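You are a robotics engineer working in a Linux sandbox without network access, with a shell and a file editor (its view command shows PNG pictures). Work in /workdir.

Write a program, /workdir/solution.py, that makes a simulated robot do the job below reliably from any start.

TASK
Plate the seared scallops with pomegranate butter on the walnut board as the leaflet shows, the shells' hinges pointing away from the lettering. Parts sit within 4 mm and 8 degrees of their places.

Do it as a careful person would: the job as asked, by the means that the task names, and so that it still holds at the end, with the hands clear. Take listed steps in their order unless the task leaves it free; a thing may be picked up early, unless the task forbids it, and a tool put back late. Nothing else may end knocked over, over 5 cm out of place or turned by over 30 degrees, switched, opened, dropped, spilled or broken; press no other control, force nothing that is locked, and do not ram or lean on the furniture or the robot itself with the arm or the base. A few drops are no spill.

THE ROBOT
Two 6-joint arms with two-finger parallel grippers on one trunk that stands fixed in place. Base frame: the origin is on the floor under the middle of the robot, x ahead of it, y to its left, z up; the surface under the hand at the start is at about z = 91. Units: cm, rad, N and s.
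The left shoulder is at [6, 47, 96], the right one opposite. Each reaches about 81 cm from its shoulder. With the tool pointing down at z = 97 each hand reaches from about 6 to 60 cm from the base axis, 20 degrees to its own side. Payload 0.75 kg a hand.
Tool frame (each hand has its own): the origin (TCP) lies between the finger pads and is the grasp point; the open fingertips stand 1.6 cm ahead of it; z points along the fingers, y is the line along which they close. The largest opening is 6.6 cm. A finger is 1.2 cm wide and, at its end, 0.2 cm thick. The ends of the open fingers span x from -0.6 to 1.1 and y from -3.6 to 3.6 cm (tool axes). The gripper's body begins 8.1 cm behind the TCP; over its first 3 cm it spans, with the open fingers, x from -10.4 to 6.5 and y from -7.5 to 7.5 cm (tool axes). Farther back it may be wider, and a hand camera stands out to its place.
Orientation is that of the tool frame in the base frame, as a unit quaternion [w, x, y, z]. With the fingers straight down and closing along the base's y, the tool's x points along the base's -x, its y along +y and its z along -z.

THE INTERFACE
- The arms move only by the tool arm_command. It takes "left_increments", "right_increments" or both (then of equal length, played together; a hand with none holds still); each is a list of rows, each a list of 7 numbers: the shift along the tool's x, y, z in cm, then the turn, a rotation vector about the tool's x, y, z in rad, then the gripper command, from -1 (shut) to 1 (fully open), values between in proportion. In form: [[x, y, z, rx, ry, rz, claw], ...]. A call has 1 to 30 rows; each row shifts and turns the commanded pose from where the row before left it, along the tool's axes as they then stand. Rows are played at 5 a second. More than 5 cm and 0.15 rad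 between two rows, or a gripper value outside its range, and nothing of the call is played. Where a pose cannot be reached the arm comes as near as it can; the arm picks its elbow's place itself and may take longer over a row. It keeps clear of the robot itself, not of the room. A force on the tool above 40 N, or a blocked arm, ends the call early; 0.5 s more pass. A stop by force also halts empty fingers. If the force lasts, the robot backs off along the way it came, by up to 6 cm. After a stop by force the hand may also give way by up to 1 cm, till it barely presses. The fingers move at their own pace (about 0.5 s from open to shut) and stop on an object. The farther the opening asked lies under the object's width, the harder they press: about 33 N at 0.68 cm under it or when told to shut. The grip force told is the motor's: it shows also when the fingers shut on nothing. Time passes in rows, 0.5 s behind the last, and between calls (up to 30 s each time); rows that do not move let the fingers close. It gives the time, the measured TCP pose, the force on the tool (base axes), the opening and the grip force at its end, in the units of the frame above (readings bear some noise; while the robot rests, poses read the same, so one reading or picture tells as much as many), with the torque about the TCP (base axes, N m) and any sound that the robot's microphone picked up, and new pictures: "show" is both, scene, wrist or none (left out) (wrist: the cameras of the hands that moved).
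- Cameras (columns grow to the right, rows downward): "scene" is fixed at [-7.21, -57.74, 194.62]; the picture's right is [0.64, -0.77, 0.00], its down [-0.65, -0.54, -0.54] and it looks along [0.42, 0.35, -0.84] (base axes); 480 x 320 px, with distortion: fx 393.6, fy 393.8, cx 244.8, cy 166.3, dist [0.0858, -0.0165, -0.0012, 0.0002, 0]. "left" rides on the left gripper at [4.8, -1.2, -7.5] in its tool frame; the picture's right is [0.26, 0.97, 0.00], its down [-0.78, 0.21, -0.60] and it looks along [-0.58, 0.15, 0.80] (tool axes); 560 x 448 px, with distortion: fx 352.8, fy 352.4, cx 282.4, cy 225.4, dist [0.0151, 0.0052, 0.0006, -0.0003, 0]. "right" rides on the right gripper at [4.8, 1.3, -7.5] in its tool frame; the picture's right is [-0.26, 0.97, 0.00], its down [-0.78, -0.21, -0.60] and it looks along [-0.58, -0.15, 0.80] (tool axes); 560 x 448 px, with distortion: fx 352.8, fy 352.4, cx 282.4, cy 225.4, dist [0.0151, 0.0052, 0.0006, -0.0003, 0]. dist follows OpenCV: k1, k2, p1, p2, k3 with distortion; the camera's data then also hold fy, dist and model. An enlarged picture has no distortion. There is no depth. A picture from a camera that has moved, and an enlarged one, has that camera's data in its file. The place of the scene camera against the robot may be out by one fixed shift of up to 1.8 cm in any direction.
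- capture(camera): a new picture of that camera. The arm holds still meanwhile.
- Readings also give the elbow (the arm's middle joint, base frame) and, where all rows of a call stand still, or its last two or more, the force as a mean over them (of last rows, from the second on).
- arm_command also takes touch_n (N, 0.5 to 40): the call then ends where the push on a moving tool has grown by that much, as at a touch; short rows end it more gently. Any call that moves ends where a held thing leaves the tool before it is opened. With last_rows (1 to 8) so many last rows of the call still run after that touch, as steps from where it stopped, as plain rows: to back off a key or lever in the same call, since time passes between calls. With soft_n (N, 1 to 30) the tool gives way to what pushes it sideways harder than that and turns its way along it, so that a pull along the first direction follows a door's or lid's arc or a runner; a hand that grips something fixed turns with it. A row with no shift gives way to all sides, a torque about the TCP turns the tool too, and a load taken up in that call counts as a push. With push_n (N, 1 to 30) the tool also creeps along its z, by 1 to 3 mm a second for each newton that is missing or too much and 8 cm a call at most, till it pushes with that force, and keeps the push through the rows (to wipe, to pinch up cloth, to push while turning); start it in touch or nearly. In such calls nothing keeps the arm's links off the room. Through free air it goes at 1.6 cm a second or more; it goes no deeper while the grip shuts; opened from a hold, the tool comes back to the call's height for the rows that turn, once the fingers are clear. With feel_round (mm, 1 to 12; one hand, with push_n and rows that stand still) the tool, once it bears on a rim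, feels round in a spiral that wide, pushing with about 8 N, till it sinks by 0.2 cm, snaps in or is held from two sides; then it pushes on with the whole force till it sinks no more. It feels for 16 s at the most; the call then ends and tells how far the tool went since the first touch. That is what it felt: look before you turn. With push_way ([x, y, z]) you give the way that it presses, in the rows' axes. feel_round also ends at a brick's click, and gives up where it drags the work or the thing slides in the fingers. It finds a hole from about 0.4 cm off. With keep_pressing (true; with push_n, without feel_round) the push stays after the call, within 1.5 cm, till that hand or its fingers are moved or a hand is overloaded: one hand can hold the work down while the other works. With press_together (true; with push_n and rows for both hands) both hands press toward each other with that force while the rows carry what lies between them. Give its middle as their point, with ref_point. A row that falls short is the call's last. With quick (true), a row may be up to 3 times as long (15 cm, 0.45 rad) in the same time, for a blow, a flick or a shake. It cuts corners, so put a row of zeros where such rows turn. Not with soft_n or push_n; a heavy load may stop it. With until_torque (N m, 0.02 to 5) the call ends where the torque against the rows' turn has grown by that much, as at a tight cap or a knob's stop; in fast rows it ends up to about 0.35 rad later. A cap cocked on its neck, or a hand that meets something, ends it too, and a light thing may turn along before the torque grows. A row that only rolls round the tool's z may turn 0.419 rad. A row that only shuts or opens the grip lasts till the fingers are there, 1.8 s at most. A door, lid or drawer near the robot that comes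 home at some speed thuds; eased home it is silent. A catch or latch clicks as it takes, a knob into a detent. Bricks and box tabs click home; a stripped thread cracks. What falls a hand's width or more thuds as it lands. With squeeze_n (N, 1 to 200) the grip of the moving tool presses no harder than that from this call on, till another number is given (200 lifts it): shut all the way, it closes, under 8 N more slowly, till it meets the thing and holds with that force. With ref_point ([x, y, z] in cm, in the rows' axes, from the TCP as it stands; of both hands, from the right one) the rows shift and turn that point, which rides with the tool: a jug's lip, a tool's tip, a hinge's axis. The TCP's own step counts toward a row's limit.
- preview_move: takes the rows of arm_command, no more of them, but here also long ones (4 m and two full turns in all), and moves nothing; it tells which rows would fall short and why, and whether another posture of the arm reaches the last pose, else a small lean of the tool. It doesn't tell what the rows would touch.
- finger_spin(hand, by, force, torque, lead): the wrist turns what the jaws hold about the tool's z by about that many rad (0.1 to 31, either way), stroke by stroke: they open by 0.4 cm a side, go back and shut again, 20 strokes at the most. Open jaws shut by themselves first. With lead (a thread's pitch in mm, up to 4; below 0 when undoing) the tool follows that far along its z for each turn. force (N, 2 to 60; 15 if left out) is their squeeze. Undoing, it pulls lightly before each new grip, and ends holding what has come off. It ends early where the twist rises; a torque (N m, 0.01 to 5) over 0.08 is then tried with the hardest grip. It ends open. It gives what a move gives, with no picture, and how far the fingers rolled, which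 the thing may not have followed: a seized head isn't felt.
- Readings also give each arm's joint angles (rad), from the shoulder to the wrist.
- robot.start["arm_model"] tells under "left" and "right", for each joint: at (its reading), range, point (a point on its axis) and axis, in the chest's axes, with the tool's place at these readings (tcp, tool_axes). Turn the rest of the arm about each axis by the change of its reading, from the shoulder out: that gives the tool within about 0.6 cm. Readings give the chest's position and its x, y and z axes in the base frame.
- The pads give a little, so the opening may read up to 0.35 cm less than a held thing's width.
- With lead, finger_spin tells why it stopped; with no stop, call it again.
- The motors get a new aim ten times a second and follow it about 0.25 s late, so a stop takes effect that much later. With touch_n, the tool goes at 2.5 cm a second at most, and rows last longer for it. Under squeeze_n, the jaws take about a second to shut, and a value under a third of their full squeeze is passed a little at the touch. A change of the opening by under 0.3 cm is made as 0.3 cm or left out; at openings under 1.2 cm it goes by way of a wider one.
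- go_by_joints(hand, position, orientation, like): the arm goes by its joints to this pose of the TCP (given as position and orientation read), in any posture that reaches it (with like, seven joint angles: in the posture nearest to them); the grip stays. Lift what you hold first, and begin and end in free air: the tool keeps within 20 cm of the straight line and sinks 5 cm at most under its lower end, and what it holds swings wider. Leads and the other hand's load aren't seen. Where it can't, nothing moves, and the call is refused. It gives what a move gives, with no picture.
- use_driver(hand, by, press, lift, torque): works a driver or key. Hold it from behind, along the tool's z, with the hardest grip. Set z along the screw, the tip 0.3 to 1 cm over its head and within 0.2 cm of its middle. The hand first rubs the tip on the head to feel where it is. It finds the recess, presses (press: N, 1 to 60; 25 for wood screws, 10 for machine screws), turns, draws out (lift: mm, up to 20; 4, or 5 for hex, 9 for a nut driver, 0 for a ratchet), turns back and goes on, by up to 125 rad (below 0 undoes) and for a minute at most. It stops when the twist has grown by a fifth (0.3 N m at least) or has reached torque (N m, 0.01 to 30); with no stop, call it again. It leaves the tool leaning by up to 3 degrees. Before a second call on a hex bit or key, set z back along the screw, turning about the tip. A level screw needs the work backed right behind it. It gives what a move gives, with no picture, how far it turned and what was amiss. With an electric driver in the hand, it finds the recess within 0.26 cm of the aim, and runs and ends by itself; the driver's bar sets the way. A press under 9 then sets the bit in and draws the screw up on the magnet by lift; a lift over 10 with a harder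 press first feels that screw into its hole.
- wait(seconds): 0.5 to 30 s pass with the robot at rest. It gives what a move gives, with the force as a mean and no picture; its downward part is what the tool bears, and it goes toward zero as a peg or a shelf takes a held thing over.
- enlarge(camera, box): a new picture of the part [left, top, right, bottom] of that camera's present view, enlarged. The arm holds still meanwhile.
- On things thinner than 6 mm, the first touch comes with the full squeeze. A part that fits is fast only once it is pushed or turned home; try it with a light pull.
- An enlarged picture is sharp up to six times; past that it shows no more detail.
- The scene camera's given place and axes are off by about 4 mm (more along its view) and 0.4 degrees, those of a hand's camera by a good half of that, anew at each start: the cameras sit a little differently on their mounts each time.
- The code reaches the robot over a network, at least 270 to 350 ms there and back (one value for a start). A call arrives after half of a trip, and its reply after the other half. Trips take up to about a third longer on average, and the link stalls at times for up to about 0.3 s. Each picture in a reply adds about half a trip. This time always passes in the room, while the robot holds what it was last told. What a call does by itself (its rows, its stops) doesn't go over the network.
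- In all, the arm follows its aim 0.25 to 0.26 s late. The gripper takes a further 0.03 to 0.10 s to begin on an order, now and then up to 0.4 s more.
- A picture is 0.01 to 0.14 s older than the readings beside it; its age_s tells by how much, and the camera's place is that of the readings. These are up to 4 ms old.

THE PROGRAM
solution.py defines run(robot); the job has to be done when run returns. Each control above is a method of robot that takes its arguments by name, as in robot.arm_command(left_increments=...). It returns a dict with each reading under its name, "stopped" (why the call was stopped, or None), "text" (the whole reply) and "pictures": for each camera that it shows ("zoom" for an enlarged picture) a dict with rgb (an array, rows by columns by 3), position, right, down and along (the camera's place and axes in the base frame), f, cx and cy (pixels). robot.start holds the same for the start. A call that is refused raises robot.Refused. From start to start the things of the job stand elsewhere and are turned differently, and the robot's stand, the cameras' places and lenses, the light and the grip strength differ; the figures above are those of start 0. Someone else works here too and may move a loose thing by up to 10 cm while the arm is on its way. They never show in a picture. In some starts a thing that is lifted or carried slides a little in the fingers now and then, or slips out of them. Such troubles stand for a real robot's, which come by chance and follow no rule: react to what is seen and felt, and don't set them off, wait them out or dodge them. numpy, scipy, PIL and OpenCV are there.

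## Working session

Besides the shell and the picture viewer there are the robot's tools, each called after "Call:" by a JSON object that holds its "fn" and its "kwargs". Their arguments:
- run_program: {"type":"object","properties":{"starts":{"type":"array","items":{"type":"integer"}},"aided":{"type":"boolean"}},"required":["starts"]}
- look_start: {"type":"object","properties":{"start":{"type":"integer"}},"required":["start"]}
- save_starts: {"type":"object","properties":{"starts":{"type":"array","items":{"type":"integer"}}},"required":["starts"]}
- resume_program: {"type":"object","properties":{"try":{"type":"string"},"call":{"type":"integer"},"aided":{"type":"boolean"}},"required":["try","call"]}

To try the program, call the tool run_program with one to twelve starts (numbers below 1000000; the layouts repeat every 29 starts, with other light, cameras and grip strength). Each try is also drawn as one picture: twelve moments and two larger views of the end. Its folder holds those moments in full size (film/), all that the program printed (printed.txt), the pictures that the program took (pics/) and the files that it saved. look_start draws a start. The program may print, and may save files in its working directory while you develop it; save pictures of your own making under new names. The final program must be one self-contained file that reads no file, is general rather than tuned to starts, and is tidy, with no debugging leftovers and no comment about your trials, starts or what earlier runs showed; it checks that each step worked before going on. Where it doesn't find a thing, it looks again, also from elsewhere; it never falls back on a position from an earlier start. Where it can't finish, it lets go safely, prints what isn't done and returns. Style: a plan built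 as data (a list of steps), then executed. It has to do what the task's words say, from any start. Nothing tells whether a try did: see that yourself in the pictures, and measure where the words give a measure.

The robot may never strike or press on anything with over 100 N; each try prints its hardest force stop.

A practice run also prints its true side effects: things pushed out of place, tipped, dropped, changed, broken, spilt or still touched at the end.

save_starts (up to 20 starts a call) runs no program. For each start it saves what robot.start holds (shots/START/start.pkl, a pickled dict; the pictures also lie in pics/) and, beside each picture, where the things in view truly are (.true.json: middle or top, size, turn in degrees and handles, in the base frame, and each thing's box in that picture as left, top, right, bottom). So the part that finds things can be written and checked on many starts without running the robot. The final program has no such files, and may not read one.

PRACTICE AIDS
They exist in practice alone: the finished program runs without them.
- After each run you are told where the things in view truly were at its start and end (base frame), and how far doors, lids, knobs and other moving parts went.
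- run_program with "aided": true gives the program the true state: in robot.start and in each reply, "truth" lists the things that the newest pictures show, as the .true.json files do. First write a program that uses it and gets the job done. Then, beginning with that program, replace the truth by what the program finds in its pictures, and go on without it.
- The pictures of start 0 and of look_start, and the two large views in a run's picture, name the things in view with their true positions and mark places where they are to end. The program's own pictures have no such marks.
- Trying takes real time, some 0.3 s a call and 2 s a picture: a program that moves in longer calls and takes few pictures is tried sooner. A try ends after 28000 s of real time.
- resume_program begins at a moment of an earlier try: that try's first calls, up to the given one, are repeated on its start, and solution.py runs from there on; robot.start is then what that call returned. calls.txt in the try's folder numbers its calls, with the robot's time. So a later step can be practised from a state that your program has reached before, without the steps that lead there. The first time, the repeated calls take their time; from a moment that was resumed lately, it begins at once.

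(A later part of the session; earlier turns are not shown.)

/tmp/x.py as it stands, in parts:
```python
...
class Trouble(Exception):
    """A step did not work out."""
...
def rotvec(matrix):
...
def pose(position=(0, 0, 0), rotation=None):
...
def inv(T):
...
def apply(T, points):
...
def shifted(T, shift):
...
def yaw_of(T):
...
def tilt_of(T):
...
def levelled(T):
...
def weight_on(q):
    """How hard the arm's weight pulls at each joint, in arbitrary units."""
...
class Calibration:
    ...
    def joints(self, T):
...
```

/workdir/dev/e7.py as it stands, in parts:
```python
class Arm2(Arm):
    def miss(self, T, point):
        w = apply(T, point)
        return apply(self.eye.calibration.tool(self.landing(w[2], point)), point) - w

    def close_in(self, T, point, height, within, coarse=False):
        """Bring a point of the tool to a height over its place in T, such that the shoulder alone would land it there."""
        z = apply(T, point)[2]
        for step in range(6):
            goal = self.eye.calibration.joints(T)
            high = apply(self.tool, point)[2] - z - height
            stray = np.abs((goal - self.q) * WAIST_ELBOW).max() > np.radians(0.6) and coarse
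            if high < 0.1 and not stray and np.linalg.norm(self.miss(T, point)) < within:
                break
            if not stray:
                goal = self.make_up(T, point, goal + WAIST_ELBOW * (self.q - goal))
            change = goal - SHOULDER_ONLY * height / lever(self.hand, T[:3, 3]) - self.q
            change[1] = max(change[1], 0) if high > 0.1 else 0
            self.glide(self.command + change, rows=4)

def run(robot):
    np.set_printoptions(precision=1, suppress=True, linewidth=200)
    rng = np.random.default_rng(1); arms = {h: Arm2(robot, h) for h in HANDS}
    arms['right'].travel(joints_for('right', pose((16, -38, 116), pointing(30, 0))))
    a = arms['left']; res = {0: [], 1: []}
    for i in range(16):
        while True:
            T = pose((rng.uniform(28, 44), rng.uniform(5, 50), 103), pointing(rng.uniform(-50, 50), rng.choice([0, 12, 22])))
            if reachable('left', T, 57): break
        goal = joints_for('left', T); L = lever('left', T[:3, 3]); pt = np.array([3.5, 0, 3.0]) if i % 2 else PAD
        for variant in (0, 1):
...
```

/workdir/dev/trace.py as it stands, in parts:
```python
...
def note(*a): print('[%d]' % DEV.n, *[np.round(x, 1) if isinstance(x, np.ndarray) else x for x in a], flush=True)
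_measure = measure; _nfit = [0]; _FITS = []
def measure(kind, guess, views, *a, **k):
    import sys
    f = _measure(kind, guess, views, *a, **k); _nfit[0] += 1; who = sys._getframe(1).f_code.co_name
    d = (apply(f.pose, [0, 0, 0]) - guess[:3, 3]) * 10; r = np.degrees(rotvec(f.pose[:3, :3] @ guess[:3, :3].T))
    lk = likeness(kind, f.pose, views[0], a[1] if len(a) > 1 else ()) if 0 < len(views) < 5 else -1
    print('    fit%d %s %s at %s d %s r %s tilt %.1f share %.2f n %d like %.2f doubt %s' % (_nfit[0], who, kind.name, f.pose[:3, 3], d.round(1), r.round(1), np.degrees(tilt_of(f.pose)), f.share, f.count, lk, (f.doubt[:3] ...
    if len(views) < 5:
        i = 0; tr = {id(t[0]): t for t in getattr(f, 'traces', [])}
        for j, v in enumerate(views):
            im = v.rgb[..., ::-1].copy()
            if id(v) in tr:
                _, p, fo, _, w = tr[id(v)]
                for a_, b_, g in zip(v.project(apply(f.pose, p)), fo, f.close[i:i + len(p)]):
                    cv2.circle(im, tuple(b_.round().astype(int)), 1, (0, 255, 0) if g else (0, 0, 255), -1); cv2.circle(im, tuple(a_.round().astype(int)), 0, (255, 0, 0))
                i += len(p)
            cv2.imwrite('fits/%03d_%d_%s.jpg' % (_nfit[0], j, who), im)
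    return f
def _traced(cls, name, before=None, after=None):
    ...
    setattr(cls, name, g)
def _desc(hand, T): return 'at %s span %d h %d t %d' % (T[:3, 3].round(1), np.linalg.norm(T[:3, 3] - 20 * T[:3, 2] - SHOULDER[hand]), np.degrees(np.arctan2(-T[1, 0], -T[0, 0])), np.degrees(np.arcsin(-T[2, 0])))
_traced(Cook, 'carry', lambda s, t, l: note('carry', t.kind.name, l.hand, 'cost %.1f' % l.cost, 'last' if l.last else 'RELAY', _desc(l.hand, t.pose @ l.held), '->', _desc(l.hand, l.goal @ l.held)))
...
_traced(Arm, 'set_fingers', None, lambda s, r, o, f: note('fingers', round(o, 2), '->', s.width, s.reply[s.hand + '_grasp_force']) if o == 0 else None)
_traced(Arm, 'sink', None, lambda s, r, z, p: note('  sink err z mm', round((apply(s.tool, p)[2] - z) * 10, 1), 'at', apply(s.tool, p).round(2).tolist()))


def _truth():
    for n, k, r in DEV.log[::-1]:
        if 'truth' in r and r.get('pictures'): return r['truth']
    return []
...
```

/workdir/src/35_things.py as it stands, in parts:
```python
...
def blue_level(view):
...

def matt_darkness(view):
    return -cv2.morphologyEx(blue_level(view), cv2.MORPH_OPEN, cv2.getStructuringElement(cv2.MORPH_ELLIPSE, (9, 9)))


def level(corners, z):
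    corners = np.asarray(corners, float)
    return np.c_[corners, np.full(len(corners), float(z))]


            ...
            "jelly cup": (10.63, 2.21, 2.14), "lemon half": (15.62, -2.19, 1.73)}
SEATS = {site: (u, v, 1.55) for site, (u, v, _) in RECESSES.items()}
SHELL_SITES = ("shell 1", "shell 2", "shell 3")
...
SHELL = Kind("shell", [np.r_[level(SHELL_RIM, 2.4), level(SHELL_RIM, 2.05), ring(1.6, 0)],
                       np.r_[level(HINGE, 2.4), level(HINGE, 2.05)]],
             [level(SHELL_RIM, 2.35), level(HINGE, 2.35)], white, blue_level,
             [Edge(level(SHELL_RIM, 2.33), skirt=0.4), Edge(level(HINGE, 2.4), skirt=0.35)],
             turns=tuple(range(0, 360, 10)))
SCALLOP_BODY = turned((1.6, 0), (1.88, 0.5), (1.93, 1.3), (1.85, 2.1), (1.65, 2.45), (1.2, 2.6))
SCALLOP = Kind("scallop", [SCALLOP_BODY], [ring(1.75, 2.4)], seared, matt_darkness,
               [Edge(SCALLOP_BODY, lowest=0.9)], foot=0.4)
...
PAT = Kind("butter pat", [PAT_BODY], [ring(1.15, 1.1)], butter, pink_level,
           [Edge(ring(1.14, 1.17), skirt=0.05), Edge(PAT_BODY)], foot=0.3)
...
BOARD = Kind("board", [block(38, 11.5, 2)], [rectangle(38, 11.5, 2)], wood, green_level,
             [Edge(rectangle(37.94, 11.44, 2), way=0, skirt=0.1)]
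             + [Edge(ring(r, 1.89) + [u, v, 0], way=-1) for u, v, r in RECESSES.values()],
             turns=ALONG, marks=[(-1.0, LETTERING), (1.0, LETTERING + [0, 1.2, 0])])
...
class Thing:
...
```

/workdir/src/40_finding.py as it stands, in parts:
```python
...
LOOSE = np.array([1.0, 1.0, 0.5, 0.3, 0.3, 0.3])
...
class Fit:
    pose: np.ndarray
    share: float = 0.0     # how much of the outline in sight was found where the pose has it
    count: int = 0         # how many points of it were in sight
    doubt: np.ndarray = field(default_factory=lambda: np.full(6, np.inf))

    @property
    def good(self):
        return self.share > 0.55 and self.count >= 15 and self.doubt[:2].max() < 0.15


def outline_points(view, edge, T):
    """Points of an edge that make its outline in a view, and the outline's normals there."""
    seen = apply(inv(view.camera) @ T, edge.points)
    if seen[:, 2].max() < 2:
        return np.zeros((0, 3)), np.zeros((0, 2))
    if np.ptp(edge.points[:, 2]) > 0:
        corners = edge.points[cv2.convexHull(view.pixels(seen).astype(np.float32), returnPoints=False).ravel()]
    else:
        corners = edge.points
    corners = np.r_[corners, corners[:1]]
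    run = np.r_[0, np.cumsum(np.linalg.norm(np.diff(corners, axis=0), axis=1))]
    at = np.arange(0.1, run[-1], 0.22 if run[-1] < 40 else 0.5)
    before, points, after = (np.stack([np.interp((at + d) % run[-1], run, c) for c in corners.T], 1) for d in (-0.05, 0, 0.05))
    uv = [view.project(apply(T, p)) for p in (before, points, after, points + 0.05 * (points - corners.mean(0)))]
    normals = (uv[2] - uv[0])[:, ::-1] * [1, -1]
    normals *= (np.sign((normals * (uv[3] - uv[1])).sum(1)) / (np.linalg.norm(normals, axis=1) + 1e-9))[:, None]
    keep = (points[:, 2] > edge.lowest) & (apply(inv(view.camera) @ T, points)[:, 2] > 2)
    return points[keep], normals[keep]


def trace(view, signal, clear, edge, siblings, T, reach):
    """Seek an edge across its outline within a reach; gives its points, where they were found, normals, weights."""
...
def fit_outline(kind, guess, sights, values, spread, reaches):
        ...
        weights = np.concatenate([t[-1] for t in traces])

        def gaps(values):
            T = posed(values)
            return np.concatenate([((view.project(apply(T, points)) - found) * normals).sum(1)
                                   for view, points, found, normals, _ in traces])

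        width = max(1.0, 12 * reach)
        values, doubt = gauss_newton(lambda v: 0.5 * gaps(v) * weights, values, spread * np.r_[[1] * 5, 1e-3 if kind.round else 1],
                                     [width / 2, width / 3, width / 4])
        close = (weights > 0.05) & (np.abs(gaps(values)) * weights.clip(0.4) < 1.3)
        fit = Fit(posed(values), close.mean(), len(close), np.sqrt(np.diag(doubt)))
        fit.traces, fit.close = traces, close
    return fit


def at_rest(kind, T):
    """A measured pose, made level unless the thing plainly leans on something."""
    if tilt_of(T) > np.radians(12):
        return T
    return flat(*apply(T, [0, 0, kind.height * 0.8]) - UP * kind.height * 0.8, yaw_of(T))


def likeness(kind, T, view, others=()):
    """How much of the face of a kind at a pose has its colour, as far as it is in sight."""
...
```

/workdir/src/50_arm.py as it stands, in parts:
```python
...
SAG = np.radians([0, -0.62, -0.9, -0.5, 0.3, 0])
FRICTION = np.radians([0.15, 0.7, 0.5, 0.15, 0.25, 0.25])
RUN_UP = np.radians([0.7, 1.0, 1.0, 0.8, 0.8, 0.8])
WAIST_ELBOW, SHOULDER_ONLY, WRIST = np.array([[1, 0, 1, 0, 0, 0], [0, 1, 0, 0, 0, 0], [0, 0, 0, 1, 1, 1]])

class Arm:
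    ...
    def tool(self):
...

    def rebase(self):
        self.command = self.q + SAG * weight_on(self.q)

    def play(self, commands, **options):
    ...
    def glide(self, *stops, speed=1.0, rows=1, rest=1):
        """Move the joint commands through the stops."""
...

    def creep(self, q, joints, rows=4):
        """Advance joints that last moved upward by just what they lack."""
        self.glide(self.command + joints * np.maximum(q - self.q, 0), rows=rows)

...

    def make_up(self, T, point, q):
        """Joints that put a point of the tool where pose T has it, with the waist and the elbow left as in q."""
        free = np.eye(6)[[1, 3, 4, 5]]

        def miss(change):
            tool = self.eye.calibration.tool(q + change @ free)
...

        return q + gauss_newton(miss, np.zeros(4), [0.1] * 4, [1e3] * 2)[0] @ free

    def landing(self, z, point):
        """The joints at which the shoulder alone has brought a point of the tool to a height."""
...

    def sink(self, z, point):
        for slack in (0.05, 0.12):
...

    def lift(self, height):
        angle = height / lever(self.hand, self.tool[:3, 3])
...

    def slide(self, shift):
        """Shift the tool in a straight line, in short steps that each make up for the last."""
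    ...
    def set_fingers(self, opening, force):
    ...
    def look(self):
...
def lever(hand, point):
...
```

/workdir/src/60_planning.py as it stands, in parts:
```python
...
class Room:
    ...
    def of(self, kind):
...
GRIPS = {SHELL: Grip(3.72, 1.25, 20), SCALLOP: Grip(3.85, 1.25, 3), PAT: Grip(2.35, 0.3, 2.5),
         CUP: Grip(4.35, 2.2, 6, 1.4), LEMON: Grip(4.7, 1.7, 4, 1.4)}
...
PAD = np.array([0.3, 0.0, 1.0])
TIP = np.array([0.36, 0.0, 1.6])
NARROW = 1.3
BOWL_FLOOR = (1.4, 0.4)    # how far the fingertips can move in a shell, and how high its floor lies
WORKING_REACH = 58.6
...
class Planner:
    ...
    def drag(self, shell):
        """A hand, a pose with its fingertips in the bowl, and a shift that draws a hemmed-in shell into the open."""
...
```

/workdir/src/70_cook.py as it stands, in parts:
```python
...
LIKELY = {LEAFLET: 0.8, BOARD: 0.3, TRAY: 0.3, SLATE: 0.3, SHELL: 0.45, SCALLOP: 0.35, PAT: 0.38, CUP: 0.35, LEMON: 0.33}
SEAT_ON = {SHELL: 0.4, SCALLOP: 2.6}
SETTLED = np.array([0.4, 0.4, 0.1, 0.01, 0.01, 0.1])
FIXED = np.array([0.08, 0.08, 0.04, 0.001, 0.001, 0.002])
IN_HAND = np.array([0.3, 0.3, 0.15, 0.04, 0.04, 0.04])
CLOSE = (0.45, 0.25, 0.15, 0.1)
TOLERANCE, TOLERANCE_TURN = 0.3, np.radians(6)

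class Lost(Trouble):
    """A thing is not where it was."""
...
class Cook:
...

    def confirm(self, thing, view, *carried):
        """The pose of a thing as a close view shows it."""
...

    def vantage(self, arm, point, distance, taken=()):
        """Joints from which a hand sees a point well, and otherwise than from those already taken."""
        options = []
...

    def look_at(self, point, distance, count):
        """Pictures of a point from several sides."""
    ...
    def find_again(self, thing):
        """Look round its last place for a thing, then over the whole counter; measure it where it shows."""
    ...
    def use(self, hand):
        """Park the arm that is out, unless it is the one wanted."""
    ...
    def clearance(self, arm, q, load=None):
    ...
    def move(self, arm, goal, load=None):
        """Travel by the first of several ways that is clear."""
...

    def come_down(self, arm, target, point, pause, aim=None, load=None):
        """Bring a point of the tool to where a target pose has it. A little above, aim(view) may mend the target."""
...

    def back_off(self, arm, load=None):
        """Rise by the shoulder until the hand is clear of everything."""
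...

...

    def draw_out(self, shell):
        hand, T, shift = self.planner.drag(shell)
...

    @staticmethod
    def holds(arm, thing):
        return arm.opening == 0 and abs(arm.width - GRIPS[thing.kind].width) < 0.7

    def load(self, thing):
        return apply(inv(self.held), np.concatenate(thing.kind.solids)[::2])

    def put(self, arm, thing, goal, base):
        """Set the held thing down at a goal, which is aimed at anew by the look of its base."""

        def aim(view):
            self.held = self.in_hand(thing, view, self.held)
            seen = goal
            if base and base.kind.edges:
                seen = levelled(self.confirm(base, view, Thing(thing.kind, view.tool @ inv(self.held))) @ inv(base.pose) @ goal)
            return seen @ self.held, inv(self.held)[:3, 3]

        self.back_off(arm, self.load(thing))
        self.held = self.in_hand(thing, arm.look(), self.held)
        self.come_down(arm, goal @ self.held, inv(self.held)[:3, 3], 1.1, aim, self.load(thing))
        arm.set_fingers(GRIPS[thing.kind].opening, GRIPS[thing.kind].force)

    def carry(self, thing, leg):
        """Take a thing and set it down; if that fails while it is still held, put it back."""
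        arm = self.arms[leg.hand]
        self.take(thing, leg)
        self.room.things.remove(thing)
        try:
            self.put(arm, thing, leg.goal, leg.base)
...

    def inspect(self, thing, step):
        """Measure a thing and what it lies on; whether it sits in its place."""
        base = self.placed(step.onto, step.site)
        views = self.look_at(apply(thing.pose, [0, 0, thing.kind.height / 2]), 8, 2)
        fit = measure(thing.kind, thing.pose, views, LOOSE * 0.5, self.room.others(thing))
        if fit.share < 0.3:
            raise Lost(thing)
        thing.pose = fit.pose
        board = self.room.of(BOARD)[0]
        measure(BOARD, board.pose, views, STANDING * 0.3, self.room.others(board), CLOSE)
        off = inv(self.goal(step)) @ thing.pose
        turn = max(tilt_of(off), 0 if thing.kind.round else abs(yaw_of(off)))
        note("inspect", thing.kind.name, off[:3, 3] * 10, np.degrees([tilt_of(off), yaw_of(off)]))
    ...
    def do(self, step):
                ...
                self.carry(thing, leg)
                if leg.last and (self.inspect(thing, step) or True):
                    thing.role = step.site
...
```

```bash
cd /workdir && cp -r src /tmp/src_v1 && python3 - <<'E'
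def sub(f,a,b,c=1):
    s=open(f).read(); assert a in s,(f,a); open(f,'w').write(s.replace(a,b,c))
def between(f,a,b,new):
    s=open(f).read(); i=s.index(a); j=s.index(b,i) if b else len(s); open(f,'w').write(s[:i]+new+s[j:])
f='src/50_arm.py'
sub(f,'RUN_UP = np.radians([0.7, 1.0, 1.0, 0.8, 0.8, 0.8])\n','')
sub(f,'WAIST_ELBOW, SHOULDER_ONLY, WRIST = np.array([[1, 0, 1, 0, 0, 0], [0, 1, 0, 0, 0, 0], [0, 0, 0, 1, 1, 1]])','WAIST_ELBOW, SHOULDER_ONLY = np.array([[1, 0, 1, 0, 0, 0], [0, 1, 0, 0, 0, 0]])')
sub(f,'''    def rebase(self):
        self.command = self.q + SAG * weight_on(self.q)
''','''    def rebase(self, lead=0.0):
        """Reckon the command anew from the readings."""
        self.command = self.q + SAG * weight_on(self.q) + lead
''')
between(f,'    def creep(','    def make_up(','')
between(f,'    def sink(','    def lift(','''    def miss(self, T, point):
        """How far from its place in pose T the shoulder alone would land a point of the tool."""
        place = apply(T, point)
        return np.linalg.norm(apply(self.eye.calibration.tool(self.landing(place[2], point)), point) - place)

    def close_in(self, T, point, height, within, stray=np.inf):
        """Bring a point of the tool down to a height over its place in pose T, and in line with that place.

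        The shoulder sticks most, so it only ever goes down. The waist and the elbow are mended while they
        stray by more than the given angle; after that the wrist makes up for what they miss.
        """
        for _ in range(6):
            goal = self.eye.calibration.joints(T)
            high = apply(self.tool, point)[2] - apply(T, point)[2] - height > 0.1
            if np.abs((goal - self.q) * WAIST_ELBOW).max() < stray:
                if not high and self.miss(T, point) < within:
                    break
                goal = self.make_up(T, point, goal + WAIST_ELBOW * (self.q - goal))
            change = goal - SHOULDER_ONLY * height / lever(self.hand, apply(T, point)) - self.q
            change[1] = max(change[1], 0) * high
            self.glide(self.command + change, rows=4)

    def sink(self, z, point):
        """Lower a point of the tool to a height by the shoulder, with no third try in case it has met something."""
        for slack in (0.05, 0.12):
            if apply(self.tool, point)[2] > z + slack:
                self.glide(self.command + self.landing(z, point) - self.q, rows=4)

''')
f='src/35_things.py'
sub(f,'(u, v, 1.55)','(u, v, 1.4)')
between(f,'def matt_darkness(','def level(','''def crust_level(view):
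    """Dark and red, with the highlights filled in."""
    red, green, _ = np.moveaxis(cv2.GaussianBlur(view.rgb.astype(np.float32), (0, 0), 0.8), -1, 0)
    return cv2.morphologyEx(1.5 * (red - green) / (red + 12) - 0.6 * blue_level(view), cv2.MORPH_CLOSE,
                            cv2.getStructuringElement(cv2.MORPH_ELLIPSE, (9, 9)))


''')
sub(f,'seared, matt_darkness','seared, crust_level')
f='src/40_finding.py'
between(f,'    doubt: np.ndarray','def outline_points','\n\n')
sub(f,'values, doubt = gauss_newton','values, _ = gauss_newton')
sub(f,', np.sqrt(np.diag(doubt)))',')')
f='src/60_planning.py'
sub(f,'BOWL_FLOOR = (1.4, 0.4)','BOWL_FLOOR = (1.4, 1.1)')
f='src/70_cook.py'
sub(f,'SEAT_ON = {SHELL: 0.4','SEAT_ON = {SHELL: 1.1')
sub(f,'SETTLED = np.array([0.4, 0.4, 0.1,','SETTLED = np.array([0.4, 0.4, 0.06,')
sub(f,'FIXED = np.array([0.08, 0.08, 0.04, 0.001, 0.001, 0.002])','FIXED = np.array([0.15, 0.15, 0.02, 0.001, 0.001, 0.003])')
sub(f,'IN_HAND = np.array([0.3, 0.3, 0.15,','IN_HAND = np.array([0.3, 0.3, 0.12,')
between(f,'    def confirm(','    def vantage(','''    @staticmethod
    def confirm(thing, guess, views, spread, others=()):
        """The pose of a thing that should be near a guess in close views."""
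        fit = measure(thing.kind, guess, views, spread, others, (0.45, 0.25, 0.15, 0.1))
        alike = max(np.nan_to_num([likeness(thing.kind, fit.pose, view, others) for view in views], nan=1.0), default=1.0)
        outlined, in_sight = fit.share > 0.7, fit.count >= 20
        if (in_sight and fit.share < 0.3) or (alike < 0.3 and not (in_sight and outlined)):
            raise Lost(thing)
        return fit.pose

''')
between(f,'    def come_down(','    def back_off(','''    def come_down(self, arm, target, point, pause, aim, load=None):
        """Bring a point of the tool over its place in a target pose, which aim(view) mends at the height of a pause.

        Returns the target and the point as they were last aimed.
        """
        for _ in range(3):
            goal, reach = arm.eye.calibration.joints(target), lever(arm.hand, apply(target, point))
            for height in np.arange(pause + 2, 14, 1.0):
                hover = goal - SHOULDER_ONLY * height / reach
                if self.clearance(arm, hover, load) > 1.2:
                    break
            self.move(arm, hover, load)
            arm.close_in(target, point, height - 1, 0.4, STRAY)
            arm.close_in(target, point, pause, 0.25, STRAY)
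            arm.rebase(SHOULDER_ONLY * FRICTION)
            target, point = aim(arm.look())
            twist = rotvec(arm.eye.calibration.tool(arm.landing(apply(target, point)[2], point))[:3, :3].T @ target[:3, :3])
            if arm.miss(target, point) < 0.7 and np.linalg.norm(twist * [1, 1, 0.3]) < np.radians(3):
                return target, point
            arm.lift(height - pause)
        raise Trouble(f"the {arm.hand} hand does not settle on its aim")

''')
sub(f,'TOLERANCE, TOL','STRAY = np.radians(0.6)\nTOLERANCE, TOL')
sub(f,'CLOSE = (0.45, 0.25, 0.15, 0.1)\n','')
between(f,'    def draw_out(','    @staticmethod\n    def holds','''    def reach_for(self, arm, thing, held, point, pause):
        """Bring the tool to a pose in the frame of a thing, which is looked at on the way."""

        def aim(view):
            thing.pose = self.confirm(thing, thing.pose, [view], SETTLED, self.room.others(thing))
            return thing.pose @ held, point

        target, _ = self.come_down(arm, thing.pose @ held, point, pause, aim)
        if arm.miss(target, point) > 0.2:
            arm.close_in(target, point, pause, 0.2)
        arm.close_in(target, point, 0.7, 0.12)
        arm.sink(apply(target, point)[2], point)

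    def draw_out(self, shell):
        hand, T, shift = self.planner.drag(shell)
        arm = self.use(hand)
        arm.set_fingers(NARROW, 20)
        self.reach_for(arm, shell, inv(shell.pose) @ T, TIP, 2.5)
        arm.slide(shift)
        shell.pose = shifted(shell.pose, shift * (1 - BOWL_FLOOR[0] / np.linalg.norm(shift)))
        self.back_off(arm)
        self.find_again(shell)

    def feel_for(self, thing, view):
        """Note how a thing lies in the fingers."""
        self.held = inv(self.confirm(thing, view.tool @ inv(self.held), [view], IN_HAND)) @ view.tool

    def take(self, thing, leg):
        arm, grip = self.use(leg.hand), GRIPS[thing.kind]
        arm.set_fingers(grip.opening, 20)
        self.reach_for(arm, thing, leg.held, PAD, thing.kind.height - grip.tips + 0.7)
        self.held = inv(thing.pose) @ arm.tool
        arm.set_fingers(0, grip.force)
        if not self.holds(arm, thing):
            raise Trouble(f"the fingers did not close on the {thing.kind.name}")

''')
between(f,'    def put(','    def carry(','''    def put(self, arm, thing, goal, base):
        """Set the held thing down at a goal, which is aimed at anew by the look of its base."""

        def aim(view):
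            self.feel_for(thing, view)
            seen = goal
            if base and base.kind.edges:
                others = self.room.others(base) + [Thing(thing.kind, view.tool @ inv(self.held))]
                now = self.confirm(base, base.pose, [view], FIXED if base.kind is BOARD else SETTLED, others)
                if base.kind is not BOARD:
                    seen = shifted(goal, (now[:3, 3] - base.pose[:3, 3]) * [0.5, 0.5, 0])
            return seen @ self.held, inv(self.held)[:3, 3]

        self.back_off(arm, self.load(thing))
        self.feel_for(thing, arm.look())
        target, foot = self.come_down(arm, goal @ self.held, inv(self.held)[:3, 3], 1.3, aim, self.load(thing))
        arm.close_in(target, foot, 0.85 if base and base.kind is BOARD else 0.5, 0.05)
        arm.sink(goal[2, 3] + 0.08, foot)
        arm.set_fingers(GRIPS[thing.kind].opening, GRIPS[thing.kind].force)

''')
between(f,'    def inspect(','    def do(','''    def inspect(self, thing, step):
        """Measure a thing and the board; whether the thing sits in its place."""
        board = self.room.of(BOARD)[0]
        views = self.look_at(apply(thing.pose, [0, 0, thing.kind.height / 2]), 8, 2)
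        board.pose = levelled(self.confirm(board, board.pose, views, FIXED, self.room.others(board)))
        thing.pose = at_rest(thing.kind, self.confirm(thing, thing.pose, views, LOOSE * 0.5, self.room.others(thing)))
        off = inv(self.goal(step)) @ thing.pose
        turn = max(tilt_of(off), 0 if thing.kind.round else abs(yaw_of(off)))
        note("inspect", thing.kind.name, off[:3, 3] * 10, np.degrees([tilt_of(off), yaw_of(off)]))
        return np.linalg.norm(off[:3, 3]) < TOLERANCE and turn < TOLERANCE_TURN

''')
sub(f,'(self.inspect(thing, step) or True)','self.inspect(thing, step)')
f='src/40_finding.py'
sub(f,'if tilt_of(T) > np.radians(12):','if tilt_of(T) > np.radians(12 if kind in (PAT, SCALLOP) else 4):')
f='dev/trace.py'
between(f,'def measure(','    if len(views) < 5:','''def measure(kind, guess, views, *a, **k):
    import sys
    f = _measure(kind, guess, views, *a, **k); _nfit[0] += 1; who = sys._getframe(1).f_code.co_name
    if who in ('confirm', '<genexpr>'): who = sys._getframe(2).f_code.co_name
    d = (apply(f.pose, [0, 0, 0]) - guess[:3, 3]) * 10; r = np.degrees(rotvec(f.pose[:3, :3] @ guess[:3, :3].T))
    lk = likeness(kind, f.pose, views[0], a[1] if len(a) > 1 else ()) if 0 < len(views) < 5 else -1
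    print('    fit%d %s %s at %s d %s r %s tilt %.1f share %.2f n %d like %.2f' % (_nfit[0], who, kind.name, f.pose[:3, 3], d.round(1), r.round(1), np.degrees(tilt_of(f.pose)), f.share, f.count, lk))
    _FITS.append(dict(n=_nfit[0], who=who, kind=kind.name, guess=guess, pose=f.pose, views=[(v.call, v.hand) for v in views], spread=a[0], others=[(t.kind.name, t.pose) for t in a[1]], rest=a[2:],
                      eyes={v.hand: (v.eye.mount, v.eye.seat, v.eye.calibration.values, v.eye.counter) for v in views}))
    _pickle.dump(_FITS, open('fits.pkl', 'wb'))
''')
sub(f,"def _desc(","_traced(Arm, 'look', None, lambda s, r: setattr(r, 'call', DEV.n))\ndef _desc(")
between(f,"_traced(Arm, 'sink'","\n\ndef _truth","""_LAST = {}
_traced(Arm, 'close_in', None, lambda s, r, T, p, *a: _LAST.update(T=T, miss=s.miss(T, p), h=apply(s.tool, p)[2] - apply(T, p)[2]))
_traced(Arm, 'sink', None, lambda s, r, z, p: note('  sink: miss before %.1f at height %.1f; err' % (_LAST['miss'] * 10, _LAST['h'] * 10), (apply(s.tool, p) - apply(_LAST['T'], p)) * 10))
""")
E
./mk.sh dev/trace.py
```

```text
(no output)
```

Call:
{"fn": "run_program", "kwargs": {"starts": [8], "aided": true}}

```text
start 8: the program ran to its end; ended at 1144 s after 475 calls; force stops 0; side effects: none; picture: runs/017_start8/film.png
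truly, at the start (base frame, cm): walnut serving board middle [43.3, 14.3, 92.0], turned -90.0 degrees; shell dish middle [43.7, 40.2, 92.2], turned -60.0 degrees; seared king scallop middle [28.5, 29.0, 92.7], turned -90.0 degrees; pomegranate butter pat middle [34.1, -0.3, 92.1], turned -15.0 degrees; shell dish middle [30.2, 42.9, 92.2], turned -71.0 degrees; seared king scallop middle [28.6, 21.8, 92.7], turned -20.0 degrees; pomegranate butter pat middle [37.4, -15.2, 91.6], turned -171.0 degrees; shell dish middle [42.4, 59.4, 92.2], turned -54.0 degrees; seared king scallop middle [28.6, 14.6, 92.7], turned 50.0 degrees; pomegranate butter pat middle [24.8, -1.0, 91.6], turned 134.0 degrees; pomegranate jelly cup middle [46.6, -13.5, 92.8], turned 44.0 degrees; lemon half middle [29.3, -17.4, 92.5], turned -65.0 degrees; butter slate middle [30.5, -4.3, 91.3], turned -90.0 degrees; steel resting tray middle [28.6, 21.8, 91.4], turned -90.0 degrees; measuring jug middle [62.5, -21.0, 98.2], turned 20.0 degrees; leaflet middle [38.2, -44.3, 104.3], turned -93.0 degrees
truly, at the end (base frame, cm): walnut serving board middle [43.3, 14.3, 92.0], turned -90.0 degrees; shell dish middle [44.3, 28.6, 93.6], turned -90.0 degrees; seared king scallop middle [43.8, 28.7, 94.8], turned -90.0 degrees; pomegranate butter pat middle [43.7, 11.4, 96.7], turned -27.0 degrees; shell dish middle [44.3, 11.2, 93.6], turned -91.0 degrees; seared king scallop middle [44.1, 20.0, 94.8], turned -20.0 degrees; pomegranate butter pat middle [44.0, 20.0, 96.7], turned -143.0 degrees; shell dish middle [44.3, 20.0, 93.6], turned -92.0 degrees; seared king scallop middle [43.7, 11.3, 94.8], turned 58.0 degrees; pomegranate butter pat middle [44.0, 28.7, 96.7], turned 114.0 degrees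; pomegranate jelly cup middle [45.4, 3.6, 94.2], turned 115.0 degrees; lemon half middle [41.0, -1.4, 93.9], turned -48.0 degrees; leaflet middle [38.2, -44.3, 104.3], turned -93.0 degrees; steel resting tray middle [28.6, 21.8, 91.4], turned -90.0 degrees; butter slate middle [30.5, -4.3, 91.3], turned -90.0 degrees
truly, parts that move: salt mill head turns from 0 (shut) to 360 (open) degrees: 0 at the start, 0 to 0 on the way, 0 at the end; pepper mill head turns from 0 (shut) to 360 (open) degrees: -0 at the start, -0 to -0 on the way, -0 at the end; steel roll-top box lid turns from 0 (shut) to 78 (open) degrees: -0 at the start, -0 to -0 on the way, -0 at the end
ell 3 shell off mm [-0.4  1.3] foot/top [1.4 3.8] yaw -1.0 tilt 0
  TRUE shell 3 scallop off mm [-1.3 -1.8] foot/top [2.5 5.1] yaw 148.0 tilt 0
[406] STEP jelly cup jelly cup
[406] carry jelly cup right cost 2.3 last at [ 45.8 -13.7  95. ] span 48 h -18 t 38 -> at [44.9  3.1 96.4] span 53 h 53 t 38
    fit80 aim jelly cup at [ 46.22 -13.87  90.98] d [ 0.8 -0.4 -0. ] r [-0.  -0.1 -0. ] tilt 0.1 share 1.00 n 118 like 0.74
[418]   sink: miss before 0.5 at height 6.8; err [0.4 0.3 0.2]
[419] fingers 0 -> 4.35 5.2
    fit81 feel_for jelly cup at [ 46.39 -13.79  94.04] d [ 0.7 -0.5  0.5] r [0.2 0.7 0. ] tilt 3.1 share 0.97 n 29 like 0.23
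    fit82 feel_for jelly cup at [45.26  3.28 93.72] d [-0.2 -0.   0. ] r [-0. -0. -0.] tilt 1.4 share 0.83 n 24 like 0.16
    fit83 aim board at [43.05 14.03 91.  ] d [0. 0. 0.] r [0. 0. 0.] tilt 0.0 share 0.00 n 0 like 0.98
[434]   sink: miss before 1.5 at height 7.2; err [ 0.  -0.4 -0.3]
    fit84 inspect board at [43.09 14.   91.  ] d [ 0.4 -0.3  0. ] r [-0. -0. -0.] tilt 0.0 share 0.87 n 194 like 0.93
    fit85 inspect jelly cup at [45.03  3.26 92.42] d [-0.5 -1.   2.3] r [ 0.4 -0.3 -0. ] tilt 0.0 share 0.98 n 236 like 0.85
[441] inspect jelly cup [ 0.9 -1.5  0.2] [  0. 162.]
  TRUE jelly cup cup off mm [ 0.7 -1.1] foot/top [1.4 5.1] yaw 205.0 tilt 0
[441] STEP lemon half lemon half
[441] carry lemon half right cost 1.0 last at [ 28.8 -17.8  94.5] span 34 h 36 t 22 -> at [40.7 -1.7 95.9] span 52 h 53 t 22
    fit86 aim lemon half at [ 28.96 -17.67  91.03] d [0.7 0.2 0.1] r [-0.1  0.1 -0. ] tilt 0.1 share 0.93 n 67 like 0.95
[451]   sink: miss before 0.7 at height 5.4; err [0.4 0.2 0.8]
[452] fingers 0 -> 4.48 6.5
    fit87 feel_for lemon half at [ 29.31 -17.38  94.86] d [ 1.4  0.6 -0.2] r [-0.  -0.1 -0. ] tilt 5.9 share 1.00 n 46 like 0.96
    fit88 feel_for lemon half at [40.76 -1.49 93.77] d [ 0.2  0.  -0.1] r [-0.1 -0.1  0. ] tilt 1.7 share 1.00 n 46 like 0.95
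    fit89 aim board at [43.11 14.02 91.  ] d [0.2 0.2 0. ] r [-0. -0. -0.] tilt 0.0 share 0.89 n 66 like 0.96
[466]   sink: miss before 2.8 at height 6.2; err [ 0.2 -0.8  0.9]
    fit90 inspect board at [43.11 14.02 91.  ] d [ 0.2  0.2 -0. ] r [ 0. -0. -0.] tilt 0.0 share 0.85 n 116 like 0.96
    fit91 inspect lemon half at [40.59 -1.72 92.52] d [-2.1 -0.   0.3] r [0.6 1.7 0. ] tilt 1.3 share 0.94 n 125 like 0.96
[473] inspect lemon half [ 1.5 -0.9  1.2] [  0.  107.9]
  TRUE lemon half lemon off mm [ 0.8 -1.1] foot/top [1.4 4.4] yaw 42.0 tilt 0
real s 524 calls 475
```

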